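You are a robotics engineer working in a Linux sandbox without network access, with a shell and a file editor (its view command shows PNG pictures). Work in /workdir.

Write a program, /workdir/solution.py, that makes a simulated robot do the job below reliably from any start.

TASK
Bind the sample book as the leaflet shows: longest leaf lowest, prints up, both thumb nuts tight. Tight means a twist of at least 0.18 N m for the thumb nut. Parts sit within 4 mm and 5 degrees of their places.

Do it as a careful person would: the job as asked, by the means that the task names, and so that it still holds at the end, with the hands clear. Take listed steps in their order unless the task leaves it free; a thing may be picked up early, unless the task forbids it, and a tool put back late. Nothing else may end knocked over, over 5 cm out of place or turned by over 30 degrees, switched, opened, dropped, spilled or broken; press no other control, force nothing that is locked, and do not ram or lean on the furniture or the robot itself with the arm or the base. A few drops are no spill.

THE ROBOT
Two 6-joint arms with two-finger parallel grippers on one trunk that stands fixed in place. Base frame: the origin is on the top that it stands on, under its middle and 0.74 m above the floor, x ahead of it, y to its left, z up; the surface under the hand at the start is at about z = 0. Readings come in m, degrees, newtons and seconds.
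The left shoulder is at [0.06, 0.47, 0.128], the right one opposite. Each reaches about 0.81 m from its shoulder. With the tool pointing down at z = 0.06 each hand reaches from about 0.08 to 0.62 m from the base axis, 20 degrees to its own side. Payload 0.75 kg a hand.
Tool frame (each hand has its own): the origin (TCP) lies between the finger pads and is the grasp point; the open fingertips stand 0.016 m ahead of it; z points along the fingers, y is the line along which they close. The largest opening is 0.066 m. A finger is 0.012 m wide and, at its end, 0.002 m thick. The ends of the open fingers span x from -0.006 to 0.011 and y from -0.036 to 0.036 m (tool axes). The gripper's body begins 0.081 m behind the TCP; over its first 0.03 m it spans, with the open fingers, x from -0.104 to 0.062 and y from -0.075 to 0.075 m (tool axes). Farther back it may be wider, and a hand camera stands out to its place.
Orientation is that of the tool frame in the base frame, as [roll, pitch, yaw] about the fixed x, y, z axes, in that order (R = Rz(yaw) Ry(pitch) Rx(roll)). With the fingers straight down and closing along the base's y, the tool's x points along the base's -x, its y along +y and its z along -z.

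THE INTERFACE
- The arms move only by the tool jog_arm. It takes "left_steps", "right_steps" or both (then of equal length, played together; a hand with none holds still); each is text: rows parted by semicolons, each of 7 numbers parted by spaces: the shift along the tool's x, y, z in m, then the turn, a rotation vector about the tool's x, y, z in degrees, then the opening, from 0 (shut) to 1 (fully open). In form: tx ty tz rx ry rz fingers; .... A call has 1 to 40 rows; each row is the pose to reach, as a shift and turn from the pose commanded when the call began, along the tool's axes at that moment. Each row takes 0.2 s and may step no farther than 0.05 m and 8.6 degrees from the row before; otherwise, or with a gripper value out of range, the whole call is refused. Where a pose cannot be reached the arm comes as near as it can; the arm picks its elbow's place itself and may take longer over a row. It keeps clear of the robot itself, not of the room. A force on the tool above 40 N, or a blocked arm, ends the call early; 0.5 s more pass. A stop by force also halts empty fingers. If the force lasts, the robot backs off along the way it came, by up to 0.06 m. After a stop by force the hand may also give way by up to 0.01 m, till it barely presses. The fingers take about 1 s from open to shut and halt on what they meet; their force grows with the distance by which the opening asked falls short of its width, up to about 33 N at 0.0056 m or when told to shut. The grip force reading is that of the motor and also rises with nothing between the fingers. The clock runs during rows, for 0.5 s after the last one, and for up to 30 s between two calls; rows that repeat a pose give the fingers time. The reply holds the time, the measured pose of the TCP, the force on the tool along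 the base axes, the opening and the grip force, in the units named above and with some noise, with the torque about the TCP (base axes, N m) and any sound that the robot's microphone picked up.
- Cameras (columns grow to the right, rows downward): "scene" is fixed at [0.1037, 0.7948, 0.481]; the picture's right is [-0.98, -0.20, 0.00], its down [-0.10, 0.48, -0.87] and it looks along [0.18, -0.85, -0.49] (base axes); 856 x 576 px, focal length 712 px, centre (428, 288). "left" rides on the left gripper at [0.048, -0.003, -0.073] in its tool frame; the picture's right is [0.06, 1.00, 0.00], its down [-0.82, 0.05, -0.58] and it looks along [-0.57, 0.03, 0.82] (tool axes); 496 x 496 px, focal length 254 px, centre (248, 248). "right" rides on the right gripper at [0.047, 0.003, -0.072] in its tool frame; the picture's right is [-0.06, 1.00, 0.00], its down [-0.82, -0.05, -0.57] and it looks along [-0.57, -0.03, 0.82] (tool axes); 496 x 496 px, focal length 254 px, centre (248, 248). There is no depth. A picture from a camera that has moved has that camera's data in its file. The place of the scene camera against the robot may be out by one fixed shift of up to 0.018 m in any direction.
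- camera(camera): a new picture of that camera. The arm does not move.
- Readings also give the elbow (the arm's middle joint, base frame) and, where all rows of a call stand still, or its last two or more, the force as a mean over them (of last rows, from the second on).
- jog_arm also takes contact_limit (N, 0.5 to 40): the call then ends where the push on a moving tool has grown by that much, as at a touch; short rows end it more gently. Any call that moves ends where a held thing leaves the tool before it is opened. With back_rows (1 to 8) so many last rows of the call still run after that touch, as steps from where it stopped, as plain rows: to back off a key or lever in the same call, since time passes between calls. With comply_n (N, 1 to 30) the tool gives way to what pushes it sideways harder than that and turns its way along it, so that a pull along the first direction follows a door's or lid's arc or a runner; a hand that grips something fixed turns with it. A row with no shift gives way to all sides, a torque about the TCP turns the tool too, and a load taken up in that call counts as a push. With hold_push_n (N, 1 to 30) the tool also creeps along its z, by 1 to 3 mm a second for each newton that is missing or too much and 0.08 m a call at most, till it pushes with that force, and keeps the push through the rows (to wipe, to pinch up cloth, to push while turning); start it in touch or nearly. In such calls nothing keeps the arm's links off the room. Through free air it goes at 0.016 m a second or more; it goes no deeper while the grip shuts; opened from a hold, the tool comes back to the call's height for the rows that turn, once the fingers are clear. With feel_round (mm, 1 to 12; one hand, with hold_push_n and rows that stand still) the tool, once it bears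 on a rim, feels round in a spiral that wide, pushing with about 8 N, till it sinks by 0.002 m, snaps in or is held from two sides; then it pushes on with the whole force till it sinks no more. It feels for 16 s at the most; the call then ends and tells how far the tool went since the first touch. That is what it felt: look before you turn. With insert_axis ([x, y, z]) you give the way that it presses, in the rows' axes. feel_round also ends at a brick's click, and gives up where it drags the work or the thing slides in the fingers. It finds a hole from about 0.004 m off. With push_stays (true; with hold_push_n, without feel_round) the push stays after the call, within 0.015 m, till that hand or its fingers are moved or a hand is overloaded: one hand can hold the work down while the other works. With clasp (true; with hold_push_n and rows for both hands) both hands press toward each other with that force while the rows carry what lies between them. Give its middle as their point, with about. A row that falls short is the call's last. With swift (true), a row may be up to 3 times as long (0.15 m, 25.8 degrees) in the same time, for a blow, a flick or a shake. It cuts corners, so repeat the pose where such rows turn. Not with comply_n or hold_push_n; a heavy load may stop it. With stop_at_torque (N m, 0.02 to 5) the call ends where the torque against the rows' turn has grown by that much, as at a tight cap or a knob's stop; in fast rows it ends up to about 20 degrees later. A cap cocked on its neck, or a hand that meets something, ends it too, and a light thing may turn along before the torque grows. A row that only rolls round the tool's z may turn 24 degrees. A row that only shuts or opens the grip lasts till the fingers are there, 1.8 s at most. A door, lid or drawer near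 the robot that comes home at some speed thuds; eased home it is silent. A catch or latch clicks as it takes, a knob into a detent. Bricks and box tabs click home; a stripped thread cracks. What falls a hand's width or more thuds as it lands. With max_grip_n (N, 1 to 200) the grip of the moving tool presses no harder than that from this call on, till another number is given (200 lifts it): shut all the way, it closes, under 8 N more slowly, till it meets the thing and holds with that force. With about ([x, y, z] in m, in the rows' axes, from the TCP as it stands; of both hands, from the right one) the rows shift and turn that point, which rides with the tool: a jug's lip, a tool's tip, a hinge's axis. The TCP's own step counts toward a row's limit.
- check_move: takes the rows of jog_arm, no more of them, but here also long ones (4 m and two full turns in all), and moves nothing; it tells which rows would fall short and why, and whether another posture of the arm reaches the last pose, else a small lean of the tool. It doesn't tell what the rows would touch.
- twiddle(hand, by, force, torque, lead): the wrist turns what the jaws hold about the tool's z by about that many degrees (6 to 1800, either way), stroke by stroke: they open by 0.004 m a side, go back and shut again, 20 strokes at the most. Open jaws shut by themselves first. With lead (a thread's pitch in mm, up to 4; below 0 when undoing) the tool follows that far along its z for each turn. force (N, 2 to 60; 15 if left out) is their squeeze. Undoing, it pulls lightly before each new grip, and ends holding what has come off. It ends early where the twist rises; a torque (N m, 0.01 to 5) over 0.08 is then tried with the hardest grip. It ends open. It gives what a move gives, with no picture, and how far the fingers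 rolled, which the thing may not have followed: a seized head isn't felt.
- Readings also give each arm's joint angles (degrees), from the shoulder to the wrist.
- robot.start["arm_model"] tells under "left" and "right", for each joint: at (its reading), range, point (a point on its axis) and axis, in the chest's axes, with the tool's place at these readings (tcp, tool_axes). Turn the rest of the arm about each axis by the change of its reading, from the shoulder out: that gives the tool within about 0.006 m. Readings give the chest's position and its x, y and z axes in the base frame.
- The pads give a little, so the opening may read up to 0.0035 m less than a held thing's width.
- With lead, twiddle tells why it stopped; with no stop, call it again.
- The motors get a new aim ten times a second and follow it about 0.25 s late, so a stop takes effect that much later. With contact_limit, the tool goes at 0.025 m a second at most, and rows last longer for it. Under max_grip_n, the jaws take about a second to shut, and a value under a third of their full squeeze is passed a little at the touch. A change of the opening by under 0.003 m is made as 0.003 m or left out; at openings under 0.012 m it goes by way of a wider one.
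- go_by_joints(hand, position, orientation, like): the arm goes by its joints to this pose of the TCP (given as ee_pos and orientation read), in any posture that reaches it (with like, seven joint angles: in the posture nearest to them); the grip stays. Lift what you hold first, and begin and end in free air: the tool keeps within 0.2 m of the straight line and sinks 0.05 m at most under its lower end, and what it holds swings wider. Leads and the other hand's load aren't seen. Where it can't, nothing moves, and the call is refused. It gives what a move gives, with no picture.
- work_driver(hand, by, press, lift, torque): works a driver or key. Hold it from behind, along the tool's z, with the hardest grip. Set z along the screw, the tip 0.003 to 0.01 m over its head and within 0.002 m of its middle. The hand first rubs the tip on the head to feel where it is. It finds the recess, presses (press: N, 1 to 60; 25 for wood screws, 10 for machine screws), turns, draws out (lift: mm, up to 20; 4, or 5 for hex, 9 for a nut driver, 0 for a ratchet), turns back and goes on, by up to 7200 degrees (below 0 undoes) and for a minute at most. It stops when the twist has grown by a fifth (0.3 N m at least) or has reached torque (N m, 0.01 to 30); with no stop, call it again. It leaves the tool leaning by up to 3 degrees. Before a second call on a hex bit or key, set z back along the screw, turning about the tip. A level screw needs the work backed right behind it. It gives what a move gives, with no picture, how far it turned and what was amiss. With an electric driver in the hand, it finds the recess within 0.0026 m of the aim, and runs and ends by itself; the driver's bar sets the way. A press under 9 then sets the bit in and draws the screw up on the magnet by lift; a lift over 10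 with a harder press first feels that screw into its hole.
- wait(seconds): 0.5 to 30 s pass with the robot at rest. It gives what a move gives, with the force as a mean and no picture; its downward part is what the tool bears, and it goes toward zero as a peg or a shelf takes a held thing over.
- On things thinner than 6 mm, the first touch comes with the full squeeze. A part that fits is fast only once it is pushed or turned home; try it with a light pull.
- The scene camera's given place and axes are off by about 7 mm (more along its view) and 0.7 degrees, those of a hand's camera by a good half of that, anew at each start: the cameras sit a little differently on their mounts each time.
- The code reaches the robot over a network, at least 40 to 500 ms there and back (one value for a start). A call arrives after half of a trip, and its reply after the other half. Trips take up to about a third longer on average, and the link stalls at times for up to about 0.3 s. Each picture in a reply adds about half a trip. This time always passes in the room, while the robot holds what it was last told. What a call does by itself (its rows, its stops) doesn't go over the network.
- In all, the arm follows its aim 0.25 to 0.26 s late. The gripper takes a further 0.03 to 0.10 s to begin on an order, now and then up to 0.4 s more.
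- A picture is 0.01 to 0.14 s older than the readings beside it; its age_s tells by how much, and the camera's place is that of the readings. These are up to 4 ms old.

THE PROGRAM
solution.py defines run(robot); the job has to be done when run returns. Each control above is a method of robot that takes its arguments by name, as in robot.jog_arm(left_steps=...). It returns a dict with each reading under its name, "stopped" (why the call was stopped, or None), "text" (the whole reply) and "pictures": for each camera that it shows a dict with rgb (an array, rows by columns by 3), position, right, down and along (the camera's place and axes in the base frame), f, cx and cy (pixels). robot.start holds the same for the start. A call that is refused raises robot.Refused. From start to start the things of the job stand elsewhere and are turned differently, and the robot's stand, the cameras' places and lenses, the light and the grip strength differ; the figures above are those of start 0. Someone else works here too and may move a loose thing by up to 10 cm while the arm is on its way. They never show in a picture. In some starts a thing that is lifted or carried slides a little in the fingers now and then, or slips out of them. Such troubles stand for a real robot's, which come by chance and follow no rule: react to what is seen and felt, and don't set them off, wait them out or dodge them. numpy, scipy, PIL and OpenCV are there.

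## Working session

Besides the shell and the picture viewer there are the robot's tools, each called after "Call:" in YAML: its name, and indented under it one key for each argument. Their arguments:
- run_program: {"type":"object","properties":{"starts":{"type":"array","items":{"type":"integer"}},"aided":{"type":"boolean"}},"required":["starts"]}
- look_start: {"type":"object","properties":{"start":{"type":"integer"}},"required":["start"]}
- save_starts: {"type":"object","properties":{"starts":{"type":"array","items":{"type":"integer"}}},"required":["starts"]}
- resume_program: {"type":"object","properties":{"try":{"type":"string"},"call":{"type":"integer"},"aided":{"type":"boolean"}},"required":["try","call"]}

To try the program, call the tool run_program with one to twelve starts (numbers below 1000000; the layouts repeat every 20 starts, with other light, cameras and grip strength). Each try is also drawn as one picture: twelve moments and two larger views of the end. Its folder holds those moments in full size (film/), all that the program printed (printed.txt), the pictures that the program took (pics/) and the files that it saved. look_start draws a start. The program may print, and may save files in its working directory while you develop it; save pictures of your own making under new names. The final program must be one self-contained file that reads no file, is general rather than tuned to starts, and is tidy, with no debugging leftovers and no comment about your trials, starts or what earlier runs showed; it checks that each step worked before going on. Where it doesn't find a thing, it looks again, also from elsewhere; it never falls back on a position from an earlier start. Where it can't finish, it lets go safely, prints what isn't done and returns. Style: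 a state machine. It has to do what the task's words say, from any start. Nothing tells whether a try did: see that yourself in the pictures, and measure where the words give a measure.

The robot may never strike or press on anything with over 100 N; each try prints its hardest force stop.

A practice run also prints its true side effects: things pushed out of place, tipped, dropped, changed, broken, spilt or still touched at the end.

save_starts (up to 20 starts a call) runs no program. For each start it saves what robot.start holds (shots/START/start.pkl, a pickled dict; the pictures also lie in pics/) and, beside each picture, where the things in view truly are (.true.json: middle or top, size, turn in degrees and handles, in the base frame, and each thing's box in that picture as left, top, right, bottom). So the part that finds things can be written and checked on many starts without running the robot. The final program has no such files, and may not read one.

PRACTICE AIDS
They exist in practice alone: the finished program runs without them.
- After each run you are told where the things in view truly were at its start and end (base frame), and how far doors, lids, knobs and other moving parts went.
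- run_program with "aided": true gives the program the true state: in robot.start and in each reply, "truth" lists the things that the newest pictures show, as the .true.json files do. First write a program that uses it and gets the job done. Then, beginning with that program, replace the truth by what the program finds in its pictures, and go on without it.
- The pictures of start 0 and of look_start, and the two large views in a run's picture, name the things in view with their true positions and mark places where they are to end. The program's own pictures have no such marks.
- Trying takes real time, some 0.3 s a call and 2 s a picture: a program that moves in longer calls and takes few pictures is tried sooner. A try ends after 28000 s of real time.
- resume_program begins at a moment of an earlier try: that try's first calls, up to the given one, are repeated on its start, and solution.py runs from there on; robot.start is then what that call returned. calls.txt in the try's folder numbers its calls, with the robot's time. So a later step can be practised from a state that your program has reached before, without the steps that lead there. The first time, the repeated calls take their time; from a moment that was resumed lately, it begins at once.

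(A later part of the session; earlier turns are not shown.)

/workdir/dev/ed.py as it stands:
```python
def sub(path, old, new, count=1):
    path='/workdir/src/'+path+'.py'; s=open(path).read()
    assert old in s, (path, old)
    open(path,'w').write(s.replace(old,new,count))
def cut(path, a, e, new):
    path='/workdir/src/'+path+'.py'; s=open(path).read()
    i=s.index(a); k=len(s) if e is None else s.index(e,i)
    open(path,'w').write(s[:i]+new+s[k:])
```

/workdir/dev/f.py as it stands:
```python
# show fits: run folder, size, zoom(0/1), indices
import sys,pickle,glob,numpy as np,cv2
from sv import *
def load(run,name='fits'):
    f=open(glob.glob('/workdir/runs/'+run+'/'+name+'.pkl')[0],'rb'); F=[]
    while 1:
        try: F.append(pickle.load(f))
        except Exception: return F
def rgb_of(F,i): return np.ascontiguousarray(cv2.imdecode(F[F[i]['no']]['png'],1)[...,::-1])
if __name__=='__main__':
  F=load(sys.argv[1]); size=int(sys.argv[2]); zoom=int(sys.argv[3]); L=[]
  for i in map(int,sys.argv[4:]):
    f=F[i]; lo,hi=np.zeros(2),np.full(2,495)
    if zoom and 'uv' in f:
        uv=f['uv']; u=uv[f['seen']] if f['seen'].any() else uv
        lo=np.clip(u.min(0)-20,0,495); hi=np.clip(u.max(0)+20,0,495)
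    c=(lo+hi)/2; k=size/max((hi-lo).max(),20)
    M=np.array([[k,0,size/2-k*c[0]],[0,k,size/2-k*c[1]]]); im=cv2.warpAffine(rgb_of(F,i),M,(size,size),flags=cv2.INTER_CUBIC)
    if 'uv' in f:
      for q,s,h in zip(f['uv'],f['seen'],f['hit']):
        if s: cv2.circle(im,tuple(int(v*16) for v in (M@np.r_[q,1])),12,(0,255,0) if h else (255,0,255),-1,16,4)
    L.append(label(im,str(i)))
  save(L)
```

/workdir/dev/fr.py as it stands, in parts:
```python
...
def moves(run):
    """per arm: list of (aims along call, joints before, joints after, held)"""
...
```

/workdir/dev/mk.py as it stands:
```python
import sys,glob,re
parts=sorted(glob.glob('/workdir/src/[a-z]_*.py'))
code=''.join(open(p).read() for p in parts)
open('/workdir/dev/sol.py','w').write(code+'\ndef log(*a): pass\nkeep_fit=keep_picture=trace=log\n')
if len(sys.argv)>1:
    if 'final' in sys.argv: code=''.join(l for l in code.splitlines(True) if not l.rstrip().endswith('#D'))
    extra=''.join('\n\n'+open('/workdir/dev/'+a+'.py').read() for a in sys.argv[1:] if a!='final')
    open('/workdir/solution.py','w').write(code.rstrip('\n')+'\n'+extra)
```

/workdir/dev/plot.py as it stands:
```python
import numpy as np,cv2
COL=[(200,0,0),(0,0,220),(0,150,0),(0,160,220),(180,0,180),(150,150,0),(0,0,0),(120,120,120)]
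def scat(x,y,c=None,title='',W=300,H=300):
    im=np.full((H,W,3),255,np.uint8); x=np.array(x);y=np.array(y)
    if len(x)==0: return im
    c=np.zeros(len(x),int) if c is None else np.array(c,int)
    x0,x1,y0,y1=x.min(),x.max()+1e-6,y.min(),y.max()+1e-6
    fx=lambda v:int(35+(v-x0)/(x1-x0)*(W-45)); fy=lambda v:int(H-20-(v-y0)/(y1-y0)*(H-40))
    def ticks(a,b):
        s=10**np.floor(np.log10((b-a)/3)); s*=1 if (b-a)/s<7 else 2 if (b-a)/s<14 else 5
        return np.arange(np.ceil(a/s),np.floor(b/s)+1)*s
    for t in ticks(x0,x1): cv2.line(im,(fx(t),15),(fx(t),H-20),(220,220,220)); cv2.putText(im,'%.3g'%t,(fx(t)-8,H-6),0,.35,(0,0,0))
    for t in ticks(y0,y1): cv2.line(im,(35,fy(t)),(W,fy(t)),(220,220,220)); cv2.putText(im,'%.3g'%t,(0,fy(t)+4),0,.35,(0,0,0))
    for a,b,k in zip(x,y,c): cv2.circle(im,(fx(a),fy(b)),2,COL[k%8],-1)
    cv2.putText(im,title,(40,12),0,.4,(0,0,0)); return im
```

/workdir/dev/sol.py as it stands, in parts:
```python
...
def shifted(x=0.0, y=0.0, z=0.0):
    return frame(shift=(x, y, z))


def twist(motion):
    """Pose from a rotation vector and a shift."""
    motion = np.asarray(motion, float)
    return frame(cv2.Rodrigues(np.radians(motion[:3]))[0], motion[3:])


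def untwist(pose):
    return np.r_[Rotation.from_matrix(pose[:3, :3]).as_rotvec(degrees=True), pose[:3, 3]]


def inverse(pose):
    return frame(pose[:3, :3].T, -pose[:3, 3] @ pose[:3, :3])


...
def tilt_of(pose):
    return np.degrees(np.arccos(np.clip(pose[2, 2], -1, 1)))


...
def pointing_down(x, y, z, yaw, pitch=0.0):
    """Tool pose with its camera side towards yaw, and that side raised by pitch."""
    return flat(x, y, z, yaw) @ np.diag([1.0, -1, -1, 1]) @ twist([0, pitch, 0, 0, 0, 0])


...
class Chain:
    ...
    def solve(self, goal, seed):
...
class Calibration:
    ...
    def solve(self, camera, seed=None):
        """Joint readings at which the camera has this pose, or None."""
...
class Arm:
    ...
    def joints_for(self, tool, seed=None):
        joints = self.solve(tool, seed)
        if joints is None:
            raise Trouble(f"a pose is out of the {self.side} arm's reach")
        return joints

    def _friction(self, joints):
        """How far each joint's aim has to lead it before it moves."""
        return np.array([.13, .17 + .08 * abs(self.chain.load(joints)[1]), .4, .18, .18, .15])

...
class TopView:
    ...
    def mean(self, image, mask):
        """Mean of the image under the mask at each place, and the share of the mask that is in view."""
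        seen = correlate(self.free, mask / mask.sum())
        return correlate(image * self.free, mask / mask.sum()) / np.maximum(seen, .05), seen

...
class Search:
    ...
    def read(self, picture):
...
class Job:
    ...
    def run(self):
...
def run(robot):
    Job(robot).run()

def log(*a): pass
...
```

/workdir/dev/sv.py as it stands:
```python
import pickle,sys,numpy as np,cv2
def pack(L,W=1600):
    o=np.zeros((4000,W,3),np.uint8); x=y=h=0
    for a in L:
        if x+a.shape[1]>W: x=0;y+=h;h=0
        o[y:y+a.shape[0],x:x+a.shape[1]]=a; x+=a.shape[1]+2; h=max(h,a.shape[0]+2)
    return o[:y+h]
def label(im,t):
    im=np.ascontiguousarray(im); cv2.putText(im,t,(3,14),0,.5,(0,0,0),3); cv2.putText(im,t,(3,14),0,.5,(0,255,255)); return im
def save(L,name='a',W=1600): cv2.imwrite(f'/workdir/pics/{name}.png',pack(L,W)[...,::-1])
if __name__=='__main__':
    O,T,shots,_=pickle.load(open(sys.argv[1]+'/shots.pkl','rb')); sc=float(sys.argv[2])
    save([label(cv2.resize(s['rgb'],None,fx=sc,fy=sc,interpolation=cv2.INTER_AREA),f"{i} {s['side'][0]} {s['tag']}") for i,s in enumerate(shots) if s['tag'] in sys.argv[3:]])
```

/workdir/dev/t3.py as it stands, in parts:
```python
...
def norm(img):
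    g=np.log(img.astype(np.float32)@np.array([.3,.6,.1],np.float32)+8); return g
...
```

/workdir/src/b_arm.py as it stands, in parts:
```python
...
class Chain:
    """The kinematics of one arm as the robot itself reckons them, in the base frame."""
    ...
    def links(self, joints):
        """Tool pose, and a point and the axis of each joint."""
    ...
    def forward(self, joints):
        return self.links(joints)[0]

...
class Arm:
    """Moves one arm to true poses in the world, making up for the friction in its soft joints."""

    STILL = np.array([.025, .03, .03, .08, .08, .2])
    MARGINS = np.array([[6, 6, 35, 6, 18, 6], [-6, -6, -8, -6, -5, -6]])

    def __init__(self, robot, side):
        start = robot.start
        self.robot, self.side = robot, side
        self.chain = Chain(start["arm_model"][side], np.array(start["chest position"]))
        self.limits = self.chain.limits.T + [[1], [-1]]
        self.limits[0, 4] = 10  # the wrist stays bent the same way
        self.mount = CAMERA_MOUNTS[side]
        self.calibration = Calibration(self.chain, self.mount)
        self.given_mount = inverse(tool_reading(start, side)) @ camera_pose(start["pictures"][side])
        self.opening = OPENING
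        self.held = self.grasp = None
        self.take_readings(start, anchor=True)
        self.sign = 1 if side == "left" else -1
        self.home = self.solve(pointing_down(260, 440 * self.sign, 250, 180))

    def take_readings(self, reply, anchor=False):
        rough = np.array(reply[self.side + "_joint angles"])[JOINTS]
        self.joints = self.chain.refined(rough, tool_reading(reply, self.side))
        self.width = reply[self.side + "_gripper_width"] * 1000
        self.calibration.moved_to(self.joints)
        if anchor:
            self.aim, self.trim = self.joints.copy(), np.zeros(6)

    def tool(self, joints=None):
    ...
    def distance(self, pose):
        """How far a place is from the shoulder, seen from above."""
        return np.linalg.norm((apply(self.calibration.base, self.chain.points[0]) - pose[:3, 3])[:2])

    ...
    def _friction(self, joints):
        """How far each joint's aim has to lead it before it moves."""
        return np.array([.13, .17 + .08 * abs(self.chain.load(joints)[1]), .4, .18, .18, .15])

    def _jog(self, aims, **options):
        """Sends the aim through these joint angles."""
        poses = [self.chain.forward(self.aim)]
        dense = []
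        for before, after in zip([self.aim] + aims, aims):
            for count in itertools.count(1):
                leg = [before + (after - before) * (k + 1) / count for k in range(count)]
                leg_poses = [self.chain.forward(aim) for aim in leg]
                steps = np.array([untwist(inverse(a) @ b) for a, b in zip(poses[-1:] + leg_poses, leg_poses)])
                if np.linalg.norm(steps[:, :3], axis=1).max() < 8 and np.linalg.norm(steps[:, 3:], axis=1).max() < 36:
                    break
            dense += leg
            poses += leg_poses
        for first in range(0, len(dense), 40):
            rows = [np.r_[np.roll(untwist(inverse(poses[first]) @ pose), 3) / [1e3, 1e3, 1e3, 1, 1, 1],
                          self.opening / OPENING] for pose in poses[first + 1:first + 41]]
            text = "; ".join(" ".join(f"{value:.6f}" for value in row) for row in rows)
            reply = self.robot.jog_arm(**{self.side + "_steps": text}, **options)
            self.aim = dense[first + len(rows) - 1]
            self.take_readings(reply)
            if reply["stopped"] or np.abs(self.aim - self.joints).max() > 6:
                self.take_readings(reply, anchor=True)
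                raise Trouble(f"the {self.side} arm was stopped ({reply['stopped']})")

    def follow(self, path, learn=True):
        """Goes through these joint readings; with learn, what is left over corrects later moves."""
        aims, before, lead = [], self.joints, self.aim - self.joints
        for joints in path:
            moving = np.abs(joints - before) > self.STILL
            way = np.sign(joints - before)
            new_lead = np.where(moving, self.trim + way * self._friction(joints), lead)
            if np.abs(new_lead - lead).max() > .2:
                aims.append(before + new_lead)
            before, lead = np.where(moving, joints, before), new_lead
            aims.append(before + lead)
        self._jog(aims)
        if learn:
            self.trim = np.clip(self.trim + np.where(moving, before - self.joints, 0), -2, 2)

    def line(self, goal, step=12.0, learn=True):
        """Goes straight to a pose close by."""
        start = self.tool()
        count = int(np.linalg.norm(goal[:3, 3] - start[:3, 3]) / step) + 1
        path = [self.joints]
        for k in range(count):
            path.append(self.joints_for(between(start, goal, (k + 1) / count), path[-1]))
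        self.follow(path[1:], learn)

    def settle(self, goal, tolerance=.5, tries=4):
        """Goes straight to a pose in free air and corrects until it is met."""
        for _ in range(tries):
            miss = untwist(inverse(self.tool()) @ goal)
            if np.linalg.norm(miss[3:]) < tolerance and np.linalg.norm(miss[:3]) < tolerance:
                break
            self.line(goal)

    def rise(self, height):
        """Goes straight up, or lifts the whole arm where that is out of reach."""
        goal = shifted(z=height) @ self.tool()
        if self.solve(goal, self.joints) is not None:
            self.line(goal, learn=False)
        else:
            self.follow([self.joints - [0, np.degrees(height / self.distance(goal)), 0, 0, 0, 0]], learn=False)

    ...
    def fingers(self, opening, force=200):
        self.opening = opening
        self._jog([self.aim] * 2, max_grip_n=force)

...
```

```bash
cd /workdir/dev; cat > x4.py <<'E'
from ut import *
from plot import scat
import collections
L=[]
for r in sys.argv[1:]:
  for side,load,rec in pickle.load(open(f'../runs/{r}/x1.pkl','rb')):
    rec=rec[1:]; by=collections.defaultdict(list)
    for d in rec: by[d['mode']].append((d['tool']-d['goal'])[:3,3])
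    for k in sorted(by): e=np.array(by[k]); print(side,k,len(e),'rms',np.sqrt((e**2).mean(0)),'max xy %.1f'%np.linalg.norm(e[:,:2],axis=1).max())
    X=np.array([d['q']-d['q0'] for d in rec]); Y=np.array([d['aims'][-1]-d['q'] for d in rec]); C=[d['mode'][1] for d in rec]
    for j in range(6): L.append(scat(X[:,j],Y[:,j],C,f'{r[-2:]} {side} j{j} dq/lead',530,240))
save(L)
E
python3 x4.py 021_start58
```

```text
left ('above', 0) 12 rms [1.1  0.79 3.43] max xy 2.4
left ('above', 1) 12 rms [1.23 0.55 2.11] max xy 2.7
left ('above', 2) 12 rms [0.86 0.77 1.94] max xy 1.9
left ('down', 0) 12 rms [0.54 0.87 2.44] max xy 2.5
left ('down', 1) 12 rms [0.43 0.81 1.68] max xy 2.1
left ('down', 2) 12 rms [0.58 0.53 1.08] max xy 1.3
left ('fix', 0) 24 rms [0.83 0.88 2.3 ] max xy 2.6
left ('fix', 1) 24 rms [0.81 0.96 1.48] max xy 2.4
left ('fix', 2) 24 rms [0.8  0.99 1.95] max xy 2.7
right ('above', 0) 12 rms [0.71 0.82 1.2 ] max xy 1.7
right ('above', 1) 12 rms [1.04 0.94 1.32] max xy 2.5
right ('above', 2) 12 rms [1.32 0.65 1.01] max xy 2.5
right ('down', 0) 12 rms [0.46 0.7  0.99] max xy 1.7
right ('down', 1) 12 rms [0.57 1.03 0.8 ] max xy 2.8
right ('down', 2) 12 rms [0.72 0.85 1.24] max xy 1.8
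right ('fix', 0) 24 rms [0.64 0.64 1.04] max xy 2.4
right ('fix', 1) 24 rms [0.73 0.78 1.15] max xy 2.1
right ('fix', 2) 24 rms [0.82 0.68 1.23] max xy 2.0
```

View /workdir/pics/a.png

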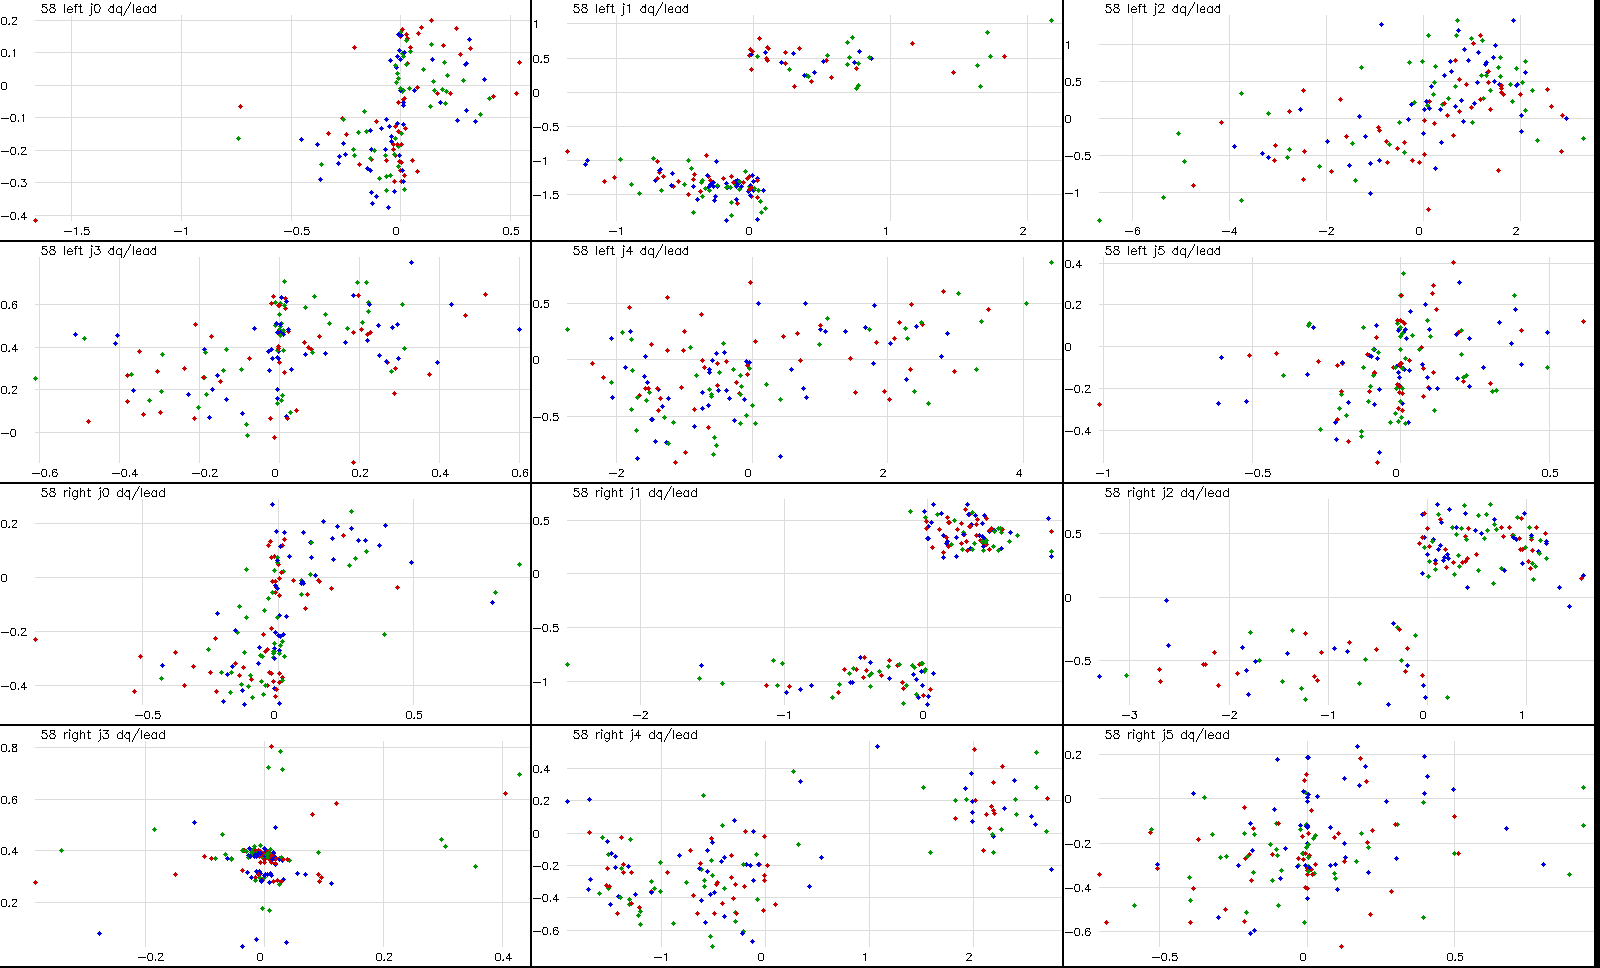

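```bash
cd /workdir/dev; cat > x5.py <<'E'
from ut import *
from plot import scat
st=pickle.load(open('/workdir/shots/0/start.pkl','rb'))
L=[]
for side,load,rec in pickle.load(open(f'../runs/021_start58/x1.pkl','rb')):
    ch=Chain(st['arm_model'][side],np.array(st['chest position']))
    rec=rec[1:]
    X=np.array([d['q']-d['q0'] for d in rec]); Y=np.array([d['aims'][-1]-d['q'] for d in rec]); Q=np.array([d['q'] for d in rec])
    R=np.full(X.shape,np.nan)
    for j in range(6):
        for s in(-1,1):
            m=X[:,j]*s>.06
            if m.any(): R[m,j]=Y[m,j]-Y[m,j].mean()
    print(side,np.nanstd(R,0))
    m=~np.isnan(R[:,[1,2,4]]).any(1); print(m.sum()); print(np.corrcoef(R[m][:,[1,2,4]].T))
    Cc=np.array([untwist(inverse(ch.forward(q))@ch.forward(q+np.nan_to_num(r)*[0,1,1,0,1,0])) for q,r in zip(Q[m],R[m])]); print('cart',Cc.std(0))
    for j in (0,1,2,4):
        a,b=R[:-1,j],R[1:,j]; k=~np.isnan(a+b); print(' j',j,'autocorr %.2f'%np.corrcoef(a[k],b[k])[0,1],end='')
        k=~np.isnan(R[:,j]); L.append(scat(Q[k,j],R[k,j],(X[k,j]>0)*1,f'{side} j{j} q/res',395,240))
    for j in (0,1,2,4):
        k=~np.isnan(R[:,j]); L.append(scat(np.nonzero(k)[0],R[k,j],(X[k,j]>0)*1,f'{side} j{j} n/res',395,240))
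    print()
save(L)
E
python3 x5.py
```

```text
left [0.09 0.33 0.47 0.15 0.31 0.17]
107
[[ 1.   -0.62  0.57]
 [-0.62  1.   -0.84]
 [ 0.57 -0.84  1.  ]]
cart [0.11 0.3  0.   0.68 0.24 2.48]
 j 0 autocorr -0.02 j 1 autocorr 0.09 j 2 autocorr 0.11 j 4 autocorr 0.23
right [0.1  0.18 0.22 0.12 0.2  0.19]
107
[[ 1.   -0.67  0.32]
 [-0.67  1.   -0.67]
 [ 0.32 -0.67  1.  ]]
cart [0.16 0.09 0.   0.38 0.7  1.  ]
 j 0 autocorr 0.31 j 1 autocorr 0.06 j 2 autocorr -0.01 j 4 autocorr 0.13
```

View /workdir/pics/a.png

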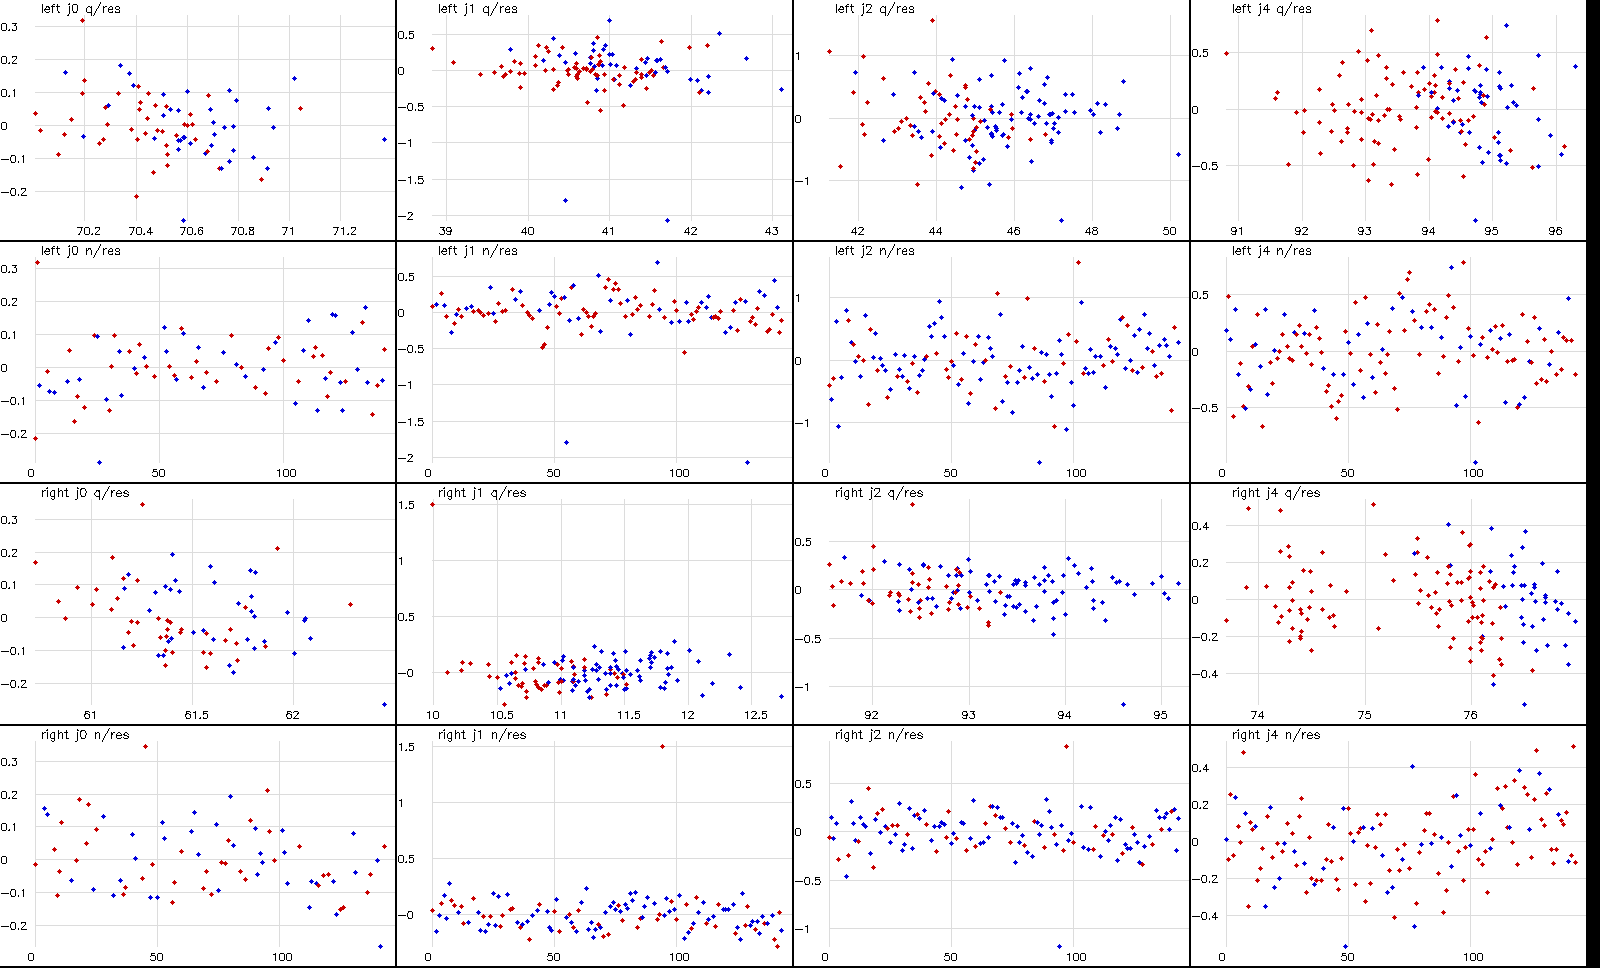

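```bash
cd /workdir/dev; cat > x6.py <<'E'
from ut import *
st=pickle.load(open('/workdir/shots/0/start.pkl','rb'))
for side,load,rec in pickle.load(open(f'../runs/021_start58/x1.pkl','rb')):
    ch=Chain(st['arm_model'][side],np.array(st['chest position']))
    rec=rec[1:]
    X=np.array([d['q']-d['q0'] for d in rec]); Y=np.array([d['aims'][-1]-d['q'] for d in rec]); N=np.array([len(d['aims']) for d in rec])
    S=np.array([d['aims'][-1]-([d['a0']]+d['aims'])[-2] for d in rec]); T=np.array([d['aims'][-1]-d['a0'] for d in rec]); W=np.array([np.sign(d['aims'][-1]-d['q0']-d['trim']) for d in rec])
    for j in (0,1,2,4):
        m=(np.abs(X[:,j])>.1)&(np.sign(X[:,j])==W[:,j]); s=np.sign(X[m,j]); y=Y[m,j]; out=[]
        for name,F in (('base',[]),('rows',[s*np.log(N[m])]),('last',list(S[m].T)),('total',list(T[m].T)),('signs',list(W[m].T))):
            A=np.array([s*0+1,s]+F).T; c=np.linalg.lstsq(A,y,rcond=None)[0]; out.append('%s %.3f'%(name,np.sqrt(((y-A@c)**2).sum()/(len(y)-A.shape[1])))+(' %s'%c if name in('base','rows') else ''))
        print(side,j,m.sum(),*out)
E
python3 x6.py
```

```text
left 0 64 base 0.082 [-0.09  0.11] rows 0.081 [-0.09  0.15 -0.03] last 0.076 total 0.077 signs 0.083
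left 1 107 base 0.208 [-0.44  0.89] rows 0.209 [-0.44  0.91 -0.02] last 0.205 total 0.203 signs 0.207
left 2 129 base 0.412 [0.02 0.41] rows 0.413 [0.02 0.35 0.05] last 0.406 total 0.386 signs 0.400
left 4 131 base 0.305 [-0.05  0.2 ] rows 0.305 [-0.04  0.13  0.05] last 0.306 total 0.286 signs 0.308
right 0 61 base 0.100 [-0.13  0.19] rows 0.099 [-0.13  0.23 -0.02] last 0.090 total 0.091 signs 0.097
right 1 113 base 0.113 [-0.29  0.66] rows 0.114 [-0.3   0.67 -0.01] last 0.108 total 0.113 signs 0.114
right 2 123 base 0.175 [-0.04  0.45] rows 0.174 [-0.04  0.42  0.03] last 0.170 total 0.167 signs 0.173
right 4 133 base 0.192 [-0.06  0.22] rows 0.190 [-0.07  0.16  0.04] last 0.188 total 0.188 signs 0.188
```

```bash
cd /workdir/dev; cat > x7.py <<'E'
from ut import *
import sol
st=pickle.load(open('/workdir/shots/0/start.pkl','rb'))
class R: start=st
rng=np.random.default_rng(1)
SP,SR=.55,.14
class Sim(Arm):
    def setup(s,P):
        s.q=s.joints_for(P); s.joints=s.q.copy(); s.aim=s.q.copy(); s.off=np.array([-.1,-.35,0,.4,-.05,-.15]); s.band=s._friction(s.q)*np.exp(rng.normal(size=6)*.15); s.trim=s.off+rng.normal(size=6)*.2; s.n=0
    def _jog(s,aims,**kw):
        n=np.r_[rng.normal(size=3)*SR,rng.normal(size=3)*SP]; d=s.chain.solve(s.chain.forward(aims[-1])@twist(n),aims[-1])-aims[-1]
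        for a in aims: s.q=np.clip(s.q,a+d-s.off-s.band,a+d-s.off+s.band)
        s.aim=aims[-1]; s.joints=s.q+rng.normal(size=6)*.02; s.n+=1
    def true(s): return s.chain.forward(s.q)
CASES=(('left',pointing_down(240,-40,60,90)),('right',pointing_down(255,-112,60,180)),('right',pointing_down(340,-60,60,180)))
if __name__=='__main__':
  for side,P in CASES:
    a=Sim(R,side); q=a.joints_for(P); T=a.chain.forward(q)
    print(side,q,np.std([a.chain.solve(T@twist(np.r_[rng.normal(size=3)*SR,rng.normal(size=3)*SP]),q)-q for _ in range(300)],0))
E
python3 x7.py
```

```text
left [ 70.58  42.08  57.68  -0.02  80.28 -19.46] [0.08 0.18 0.34 0.14 0.28 0.17]
right [ 61.42  16.38 101.25   0.04  62.38  61.35] [0.1  0.12 0.18 0.15 0.21 0.22]
right [55.66 32.2  75.32  0.04 72.51 55.6 ] [0.08 0.15 0.26 0.15 0.24 0.19]
```

```bash
cd /workdir/dev; cat > x8.py <<'E'
from x7 import *
SUB=[np.array(m,bool) for m in itertools.product((0,1),repeat=6)]
class S1(Sim):
    gain=.3
    def follow(self,path,learn=True):
        aims,before,lead=[],self.joints,self.aim-self.joints
        for joints in path:
            moving=np.abs(joints-before)>self.STILL
            new_lead=self.trim+moving*np.sign(joints-before)*self._friction(joints)
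            if np.abs(new_lead-lead).max()>.2: aims.append(before+new_lead)
            before,lead=np.where(moving,joints,before),new_lead
            aims.append(before+lead)
        self._jog(aims)
        if learn: self.trim=np.clip(self.trim+self.gain*np.where(moving,before-self.joints,0),-2,2)
class S2(S1):
    STILL=np.full(6,1e-6); W=np.array([1,1,.7,1,1,.3])
    def line(s,goal,step=12,learn=True):
        tool,points,axes=s.chain.links(s.joints)
        J=np.c_[axes,np.radians(np.cross(axes,tool[:3,3]-points))].T
        miss=np.r_[untwist(goal@inverse(tool))[:3],(goal-tool)[:3,3]]
        N=np.linalg.inv(J)*[SR,SR,SR,SP,SP,SP]; best=None
        for m in SUB:
            A=J*m*s.W[:,None]; d=np.linalg.lstsq(A,miss*s.W,rcond=1e-6)[0]
            c=((A@d-miss*s.W)**2).sum()+((A@N)**2).sum()
            if best is None or c<best[0]: best=c,d*m
        s.follow([s.joints+best[1]],learn)
def settle(a,G,tol,tries):
    for _ in range(tries):
        m=untwist(G@inverse(a.tool())); e=(G-a.tool())[:3,3]
        if np.hypot(*e[:2])<tol and abs(e[2])<1.2 and np.linalg.norm(m[:3])<1.2: break
        a.line(G)
for side,P in CASES:
  for cls in(Sim,S1,S2):
    E=[];a=cls(R,side)
    for k in range(150):
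        a.setup(shifted(*rng.normal(size=3)*1.5+[0,0,4])@P)
        settle(a,P,.5,6); e0=(a.true()-P)[:3,3]; n=a.n
        a.line(shifted(z=-7)@P,3,learn=False); e1=(a.true()-P)[:3,3]
        E.append([np.hypot(*e0[:2]),e0[2],n,np.hypot(*e1[:2]),e1[2]+7,tilt_of(a.true()@inverse(P))])
    E=np.array(E); print(side,cls.__name__,'rms',np.sqrt((E**2).mean(0)),'p95',np.percentile(np.abs(E),95,axis=0))
E
python3 x8.py
```

```text
left Sim rms [1.29 2.18 5.42 1.33 2.33 0.43] p95 [2.49 4.66 6.   2.41 4.77 0.79]
left S1 rms [0.93 1.47 5.56 1.08 1.55 0.28] p95 [1.82 2.87 6.   1.77 3.02 0.53]
left S2 rms [0.84 1.3  5.31 1.04 1.89 0.33] p95 [1.5  2.54 6.   1.98 3.47 0.56]
right Sim rms [1.12 1.16 5.22 1.25 1.31 0.32] p95 [2.05 2.2  6.   2.28 2.59 0.58]
right S1 rms [0.78 0.86 5.02 1.23 1.23 0.28] p95 [1.59 1.68 6.   2.26 2.5  0.52]
right S2 rms [0.75 0.8  5.02 1.05 1.16 0.3 ] p95 [1.51 1.53 6.   1.86 2.27 0.52]
right Sim rms [1.32 1.8  5.38 1.28 1.91 0.35] p95 [2.69 4.14 6.   2.25 4.26 0.69]
right S1 rms [0.87 1.1  5.32 1.08 1.31 0.29] p95 [1.66 2.43 6.   1.92 2.57 0.54]
right S2 rms [0.8  1.09 5.05 1.03 1.54 0.3 ] p95 [1.49 2.03 6.   1.73 3.06 0.48]
```

```bash
cd /workdir/dev; python3 - <<'E'
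s=open('x8.py').read()
s=s[:s.index('for side,P in CASES:')]+'''
if __name__=='__main__':
 for side,P in CASES:
  for cls,mode,gain in((S1,'line',.3),(S1,'line',.15),(S1,'sh',.2),(S2,'sh',.2),(S2,'line',.2)):
    E=[];a=cls(R,side);a.gain=gain
    for k in range(120):
        a.setup(shifted(*rng.normal(size=3)*1.5+[0,0,4])@P); a.trim=a.off+rng.normal(size=6)*.12
        settle(a,P,.6,12); e0=(a.true()-P)[:3,3]; n=a.n
        if mode=='line': a.line(shifted(z=-5)@P,3,learn=False)
        else: a.follow([a.joints+[0,np.degrees((5+e0[2])/a.distance(P)),0,0,0,0]],False)
        e1=(a.true()-P)[:3,3]
        E.append([np.hypot(*e0[:2]),e0[2],n,np.hypot(*e1[:2]),e1[2]+5,tilt_of(a.true()@inverse(P)),*e1[:2]])
    E=np.array(E); print(side,cls.__name__,mode,gain,'rms',np.sqrt((E**2).mean(0))[:6],'p95',np.percentile(np.abs(E),95,axis=0)[:6],E[:,6:].mean(0))
'''
open('x8.py','w').write(s)
E
python3 x8.py
```

```text
left S1 line 0.3 rms [0.58 0.91 7.2  0.99 1.72 0.25] p95 [ 1.02  1.49 12.    1.73  3.35  0.5 ] [-0.07  0.14]
left S1 line 0.15 rms [0.6  0.97 7.02 0.98 1.46 0.26] p95 [ 1.16  2.04 12.    1.75  2.71  0.51] [-0.02 -0.03]
left S1 sh 0.2 rms [0.48 0.83 6.2  0.98 1.92 0.6 ] p95 [ 0.82  1.46 12.    1.95  3.96  0.99] [-0.19  0.53]
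left S2 sh 0.2 rms [0.53 0.99 6.47 1.14 1.92 0.68] p95 [ 0.83  1.68 12.    2.12  3.46  1.08] [-0.31  0.62]
left S2 line 0.2 rms [0.5  0.86 6.75 0.92 1.48 0.31] p95 [ 0.82  1.67 12.    1.67  2.95  0.56] [-0.05  0.16]
right S1 line 0.3 rms [0.47 0.67 5.48 1.07 1.   0.24] p95 [ 0.75  1.15 11.05  2.22  1.97  0.49] [-0.02  0.01]
right S1 line 0.15 rms [0.5  0.61 5.26 0.97 1.06 0.24] p95 [ 0.8   1.11 10.    1.68  2.06  0.47] [-0.05 -0.  ]
right S1 sh 0.2 rms [0.48 0.63 5.26 1.16 1.13 0.75] p95 [ 0.76  1.14 11.    2.03  2.14  1.14] [-0.39 -0.76]
right S2 sh 0.2 rms [0.46 0.7  5.23 1.11 1.25 0.78] p95 [ 0.73  1.28 12.    1.93  2.29  1.21] [-0.45 -0.7 ]
right S2 line 0.2 rms [0.44 0.64 4.83 1.03 1.15 0.29] p95 [ 0.71  1.2  10.    1.73  2.27  0.52] [-0.05 -0.09]
right S1 line 0.3 rms [0.53 0.79 5.78 1.   1.32 0.26] p95 [ 0.75  1.28 12.    1.76  2.7   0.45] [-0.08 -0.02]
right S1 line 0.15 rms [0.54 0.87 6.31 1.03 1.61 0.29] p95 [ 0.9   1.45 12.    1.77  2.73  0.55] [-0.21 -0.2 ]
right S1 sh 0.2 rms [0.5  0.77 6.44 1.01 1.64 0.64] p95 [ 0.68  1.26 12.    1.73  3.03  1.02] [-0.39 -0.58]
right S2 sh 0.2 rms [0.49 0.66 5.94 1.02 1.65 0.65] p95 [ 0.75  1.18 12.    1.87  3.27  1.07] [-0.37 -0.53]
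right S2 line 0.2 rms [0.45 0.83 5.71 0.93 1.43 0.29] p95 [ 0.72  1.24 12.    1.76  2.9   0.49] [-0.04 -0.06]
```

```bash
cd /workdir/dev; export OMP_NUM_THREADS=1 OPENBLAS_NUM_THREADS=1; python3 - <<'E'
from ut import *
from f import load
for run in('018_start46','018_start47','018_start53','018_start58'):
    C=load(run,'calls'); last=C[0][2]
    for i,(n,kw,r) in enumerate(C):
        if n=='twiddle':
            s=kw['hand']; d=(np.array(r[s+'_ee_pos'])-last[s+'_ee_pos'])*1e3
            print(run[-2:],i,s[0],kw['by'],d,'roll0 %.0f roll1 %.0f'%(last[s+'_joint angles'][6],r[s+'_joint angles'][6]),r.get('fingers rolled'),r.get('strokes'),'%.0fs'%(r['time_s']-last['time_s']),(r['stopped'] or '')[:70])
        if 'left_ee_pos' in r: last=r
print(C[[i for i,c in enumerate(C) if c[0]=='twiddle'][0]][2]['text'])
E
grep -h "  nut \|twiddle" ../runs/018_start53/log.txt | cut -c1-160
```

```text
46 465 r 300 [ 0.6  1.4 -1.9] roll0 49 roll1 -11 300.0 4 28s 
46 473 r 800 [-3.4 -0.6 -6.6] roll0 48 roll1 134 800.0 6 77s 
46 481 r 800 [ 1.5 -0.8 -4.3] roll0 48 roll1 157 640.0 5 67s 
46 489 r 800 [-11.5   6.    3.9] roll0 48 roll1 80 538.0 7 59s the force on the tool passed its limit at 40 N (the readings are from 
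46 502 r 40 [ 2.1 -3.4 -2.6] roll0 48 roll1 60 7.0 2 19s the twist at the wrist rose to the torque asked for
46 541 r 300 [ 1.5 -0.3 -2.5] roll0 56 roll1 -5 300.0 4 35s 
46 547 r 800 [-0.2 -2.  -2.1] roll0 58 roll1 144 630.0 5 77s 
46 555 r 800 [-1.   0.2 -3.1] roll0 58 roll1 146 630.0 5 69s 
46 563 r 800 [-1.   0.5 -3. ] roll0 57 roll1 130 614.0 6 65s the twist at the wrist rose to the torque asked for
46 578 r 40 [ 0.9 -1.7  1.7] roll0 58 roll1 82 24.0 2 14s the twist at the wrist rose to the torque asked for
47 467 r 300 [0.3 0.6 3.4] roll0 58 roll1 -2 300.0 4 45s 
47 472 r 800 [-0.7  0.3 -6.5] roll0 54 roll1 147 655.0 6 90s 
47 478 r 800 [ 4.8 -1.2 -6.1] roll0 54 roll1 152 280.0 4 67s 
47 486 r 800 [ 4.4 -7.4 -6.1] roll0 54 roll1 84 461.0 5 99s 
47 493 r 800 [2.2 1.1 1.3] roll0 54 roll1 31 393.0 5 75s the twist at the wrist rose to the torque asked for
47 505 r 40 [ 1.  -1.8  0.3] roll0 54 roll1 73 8.0 2 13s the twist at the wrist rose to the torque asked for
47 555 r 300 [-2.8  0.3  1.1] roll0 64 roll1 2 300.0 4 43s 
47 562 r 800 [ -3.7   0.4 -12.7] roll0 63 roll1 66 711.0 7 71s the twist at the wrist rose to the torque asked for
47 567 r 800 [-1.6 -0.1 -0.2] roll0 63 roll1 142 800.0 6 67s 
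47 575 r 800 [  4.3   0.3 -11.1] roll0 63 roll1 81 274.0 5 79s the twist at the wrist rose to the torque asked for
47 586 r 40 [ 0.3 -1.4  0. ] roll0 63 roll1 103 40.0 1 6s 
47 594 r 40 [-0.5 -2.8 -0.3] roll0 62 roll1 102 40.0 1 6s 
47 602 r 40 [ 0.8 -0.1  1.1] roll0 63 roll1 90 25.0 2 14s the twist at the wrist rose to the torque asked for
47 609 r 40 [-1.3 -1.5 -0.1] roll0 63 roll1 66 0.0 2 13s the twist at the wrist rose to the torque asked for
53 415 r 300 [1.1 0.1 5.1] roll0 64 roll1 -1 300.0 5 61s 
53 420 r 800 [-0.5 -5.8 -6.4] roll0 59 roll1 149 800.0 6 79s 
53 428 r 800 [-2.  -1.3 -1.4] roll0 59 roll1 137 800.0 6 54s 
53 434 r 800 [0.2 0.1 2.7] roll0 59 roll1 97 233.0 4 49s the twist at the wrist rose to the torque asked for
53 449 r 40 [ 0.5 -0.7 -0.9] roll0 59 roll1 60 0.0 2 13s the twist at the wrist rose to the torque asked for
53 472 r 300 [ 2.7 -0.1 -3.7] roll0 73 roll1 21 300.0 3 42s 
53 479 r 800 [-1.8 -1.8 -4.4] roll0 69 roll1 147 800.0 5 55s 
53 487 r 800 [-1.8 -1.3 -2.9] roll0 69 roll1 147 800.0 5 55s 
53 493 r 800 [-7.6  2.9  1.8] roll0 69 roll1 91 190.0 3 29s the twist at the wrist rose to the torque asked for
53 506 r 40 [-0.2 -1.2  1. ] roll0 69 roll1 87 9.0 2 14s the twist at the wrist rose to the torque asked for
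58 419 l 300 [ 2.6 -4.9 -6.2] roll0 70 roll1 -175 223.0 5 42s the arm has no room for the strokes
58 427 l 800 [ 0.9 -3.   6.2] roll0 68 roll1 -175 237.0 4 73s the force on the tool changed by as much as was asked; the commanded p
58 435 l 800 [ -0.2   1.8 -11.9] roll0 69 roll1 -128 296.0 5 34s the twist at the wrist rose to the torque asked for
time_s: 758.3
left_ee_pos: [0.2502, -0.0681, 0.0663]
left_orientation: [-175.0, 0.6, -67.3]
left_ft_force: [2.0, -5.1, 5.7]
left_wrist_torque: [0.09, 0.05, 0.03]
left_gripper_width: 0.0255
left_finger_force: 11.5
left_joint angles: [72.3, 52.3, 0.0, 37.5, -4.9, 91.1, -175.2]
left_elbow: [0.143, 0.209, 0.264]
right_ee_pos: [0.2578, -0.4373, 0.2518]
right_orientation: [178.8, 0.7, -179.9]
right_ft_force: [3.3, 0.2, 1.6]
right_wrist_torque: [0.07, -0.07, -0.04]
right_gripper_width: 0.0318
right_finger_force: 0.1
right_joint angles: [8.3, -30.4, 0.0, 113.8, 1.1, 95.8, 8.3]
right_elbow: [-0.0389, -0.484, 0.417]
chest position: [-0.0001, -0.0001, 0.128]
chest axes: [[1.0, 0.0, 0.0], [0.0, 1.0, 0.0], [0.0, 0.0, 1.0]]
fingers rolled: 223.0
strokes: 5
stopped: the arm has no room for the strokes
   twiddle {'by': 300, 'force': 12, 'torque': 0.25} 300.0 5 None w 66.0
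  nut [-0.21  0.01  7.16] hand [ 0.02  0.03 -0.02 -0.66 -0.38 -0.3 ]
   twiddle {'by': 800, 'force': 12, 'torque': 0.25} 800.0 6 None w 65.5
  nut [-0.06 -0.23  4.33] hand [-0.07  0.06  0.15 -0.22  0.83  0.07]
   twiddle {'by': 800, 'force': 12, 'torque': 0.25} 800.0 6 None w 39.6
  nut [-0.64  0.07  1.76] hand [ 0.2  -0.02 -0.08 -1.33  0.05 -0.06]
   twiddle {'by': 800, 'force': 12, 'torque': 0.25} 233.0 4 the twist at the wrist rose to the torque asked for w 65.8
  nut [0.14 0.39 1.02] hand [-0.14 -0.29 -0.16 -1.69  1.16 -1.77]
  nut [-0.02  0.35  1.16] hand [-0.05 -0.2   0.05 -3.04 -0.12 -0.59]
   twiddle {'by': 40, 'force': 60, 'torque': 0.25} 0.0 2 the twist at the wrist rose to the torque asked for w 41.3
   twiddle {'by': 300, 'force': 12, 'torque': 0.25} 300.0 3 None w 65.5
  nut [-0.01  0.32  6.35] hand [-0.12 -0.18  0.1  -0.73  0.42 -0.03]
   twiddle {'by': 800, 'force': 12, 'torque': 0.25} 800.0 5 None w 41.5
  nut [-0.75 -0.1   4.28] hand [ 0.13  0.07 -0.   -1.99 -0.5   0.35]
   twiddle {'by': 800, 'force': 12, 'torque': 0.25} 800.0 5 None w 42.5
  nut [-0.76 -0.08  1.43] hand [ 0.24 -0.02  0.08 -1.44  0.03 -0.41]
   twiddle {'by': 800, 'force': 12, 'torque': 0.25} 190.0 3 the twist at the wrist rose to the torque asked for w 42.7
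  nut [-0.51  0.33  0.91] hand [ 0.03 -0.05  0.03 -1.09  0.3  -0.7 ]
  nut [-0.69  0.33  1.11] hand [-0.01 -0.03  0.03 -2.88  0.34 -0.04]
   twiddle {'by': 40, 'force': 60, 'torque': 0.25} 9.0 2 the twist at the wrist rose to the torque asked for w 41.0
```

```bash
cd /workdir/dev; export OMP_NUM_THREADS=1 OPENBLAS_NUM_THREADS=1; python3 - <<'E'
from ed import *
cut('b_arm','    def follow(self, path, learn=True):','    def line(self','''    def follow(self, path, learn=True, **options):
        """Goes through these joint readings; with learn, what is left over corrects later moves."""
        aims, before, lead = [], self.joints, self.aim - self.joints
        self.trim_doubt = np.minimum(self.trim_doubt + .03 ** 2 + (np.linalg.norm((path[-1] - before)[:5]) / 80) ** 2, .3)
        for joints in path:
            moving = np.abs(joints - before) > self.STILL
            new_lead = self.trim + moving * np.sign(joints - before) * self._friction(joints)
            if np.abs(new_lead - lead).max() > .2:
                aims.append(before + new_lead)
            before, lead = np.where(moving, joints, before), new_lead
            aims.append(before + lead)
        self._jog(aims, **options)
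        if learn:
            gain = moving * self.trim_doubt / (self.trim_doubt + self.SCATTER ** 2)
            self.trim = np.clip(self.trim + gain * (before - self.joints), -2, 2)
            self.trim_doubt *= 1 - gain

''')
sub('b_arm','''    STILL = np.array([.025, .03, .03, .08, .08, .2])
''','''    STILL = np.array([.04, .05, .08, .12, .12, .25])  # smaller steps are left out
    SCATTER = np.array([.09, .15, .25, .14, .24, .19])  # of where a joint comes to rest
''')
sub('b_arm',"return np.array([.13, .17 + .08 * abs(self.chain.load(joints)[1]), .4, .18, .18, .15])","return np.array([.14, .17 + .078 * abs(self.chain.load(joints)[1]), .42, .16, .21, .16])")
sub('b_arm','''        self.take_readings(start, anchor=True)
''','''        self.take_readings(start)
        self.aim, self.trim, self.trim_doubt = self.joints, np.zeros(6), np.full(6, .3)
''')
sub('b_arm','def take_readings(self, reply, anchor=False):','def take_readings(self, reply):')
sub('b_arm','''        if anchor:
            self.aim, self.trim = self.joints.copy(), np.zeros(6)
''','')
sub('b_arm','''                self.take_readings(reply, anchor=True)
                raise''','''                self.aim, self.trim_doubt = self.joints, np.full(6, .3)
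                raise''')
cut('b_arm','    def settle(self','    def rise(self','''    def settle(self, goal, tolerance, tries=8):
        """Goes straight to a pose in free air and corrects until it is met within tolerance to the side."""
        for _ in range(tries):
            miss = (goal - self.tool())[:3, 3]
            turn = np.linalg.norm(untwist(inverse(self.tool()) @ goal)[:3])
            if np.hypot(*miss[:2]) < tolerance and abs(miss[2]) < 1.3 and turn < .8:
                break
            self.line(goal)

''')
sub('b_arm',"self._jog([self.aim] * 2, max_grip_n=force)","self._jog([self.joints + self.trim] * 2, max_grip_n=force)")
E
python3 mk.py; sed -n 14,48p ../runs/018_start52/log.txt | cut -c1-140; grep -n -A8 "PLAN pink" ../runs/018_start52/log.txt | cut -c1-150
```

```text
base [  -0.01   -0.      0.03 -303.    -77.75    1.23]
== survey call 20 t 47
leaflet [(array([256.39,  35.  ,   0.  ]), np.float64(0.8840737687870518), np.float64(215.0))]
   picture 0 [ 51.31 166.   334.42]
   found cream leaf 0.99 [ 45.18 337.83  15.86] yaw -86 tilt 0
   found nut 0.86 [-119.02  -24.82   -0.38] yaw 0 tilt 0
   found pink leaf 0.75 [ 45.19 336.66  17.15] yaw -86 tilt 3
   found green leaf 0.75 [-38.93 332.4   15.33] yaw 88 tilt 0
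   picture 1 [ 70.91 230.9  333.46]
   found blue leaf 0.87 [119.25 196.98  14.62] yaw -93 tilt 0
   found collar 0.83 [138.23 -52.36  -0.45] yaw 0 tilt 1
   found nut 0.71 [120.89  94.48   0.25] yaw -0 tilt 0
   picture 2 [ 34.19  39.29 334.7 ]
   picture 3 [-90.21  -3.65 328.49]
   found bar 0.92 [ 198.99 -153.24    0.25] yaw 121 tilt 0
   found collar 0.90 [111.73  15.05  -0.44] yaw 0 tilt 0
   picture 4 [  45.89 -332.45  342.18]
   found grey leaf 0.91 [  37.04 -434.46   15.23] yaw -88 tilt 0
   found red leaf 0.79 [ -45.16 -349.13   17.63] yaw -90 tilt 1
   picture 5 [  64.79 -383.62  339.94]
   found purple leaf 0.93 [ 114.76 -324.31   15.22] yaw -95 tilt 0
   picture 6 [  19.49 -195.11  337.95]
   picture 7 [-101.46 -154.52  341.15]
   picture 8 [ 32.34 399.07 332.32]
   picture 9 [ 82.08  65.43 332.42]
   picture 10 [ 51.1  247.7  334.13]
   picture 11 [  21.41 -553.54  336.43]
   picture 12 [  78.76 -217.54  340.66]
   picture 13 [  47.2  -413.28  342.04]
   picture 14 [-132.14   34.75  329.51]
   picture 15 [ 84.25 331.84 332.83]
   found yellow leaf 0.73 [ 42.34 180.6   14.47] yaw -90 tilt 1
== choose call 55 t 173
PLAN blue leaf left yaw 0 tilt 14 [119.25 196.98  14.62] -93 [  0. -92.  14.] -90
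== reach call 55 t 173
236:PLAN pink leaf left yaw 0 tilt 14 [ 45.19 336.66  17.15] -86 [  0. -92.  32.] -90
237-== reach call 208 t 456
238-   fit 71 pink leaf r0.65 b0.79 p0.88 v1.00 e1.00 h0.83 [ 0.16  0.04  0.17 -1.14 -0.36 -1.36]
239-   miss [ 0.13 -0.04  0.11  1.31 -0.39 17.98]
240-   fit 72 pink leaf r0.62 b0.69 p0.87 v1.00 e1.00 h0.84 [ 0.19  0.61 -0.1  -0.23 -0.26 -0.3 ]
241-   fit 73 pink leaf r0.77 b0.93 p0.88 v1.00 e1.00 h0.84 [ 0.38  2.18 -0.25 -0.02 -0.28 -0.77]
242-   miss [ 0.01  0.09 -0.03 -0.03 -0.16 -0.92]
243-== grip call 215 t 476
244-   grip width 53.3 [ 0.01  0.19 -0.03 -0.27 -0.15 -1.41]
```

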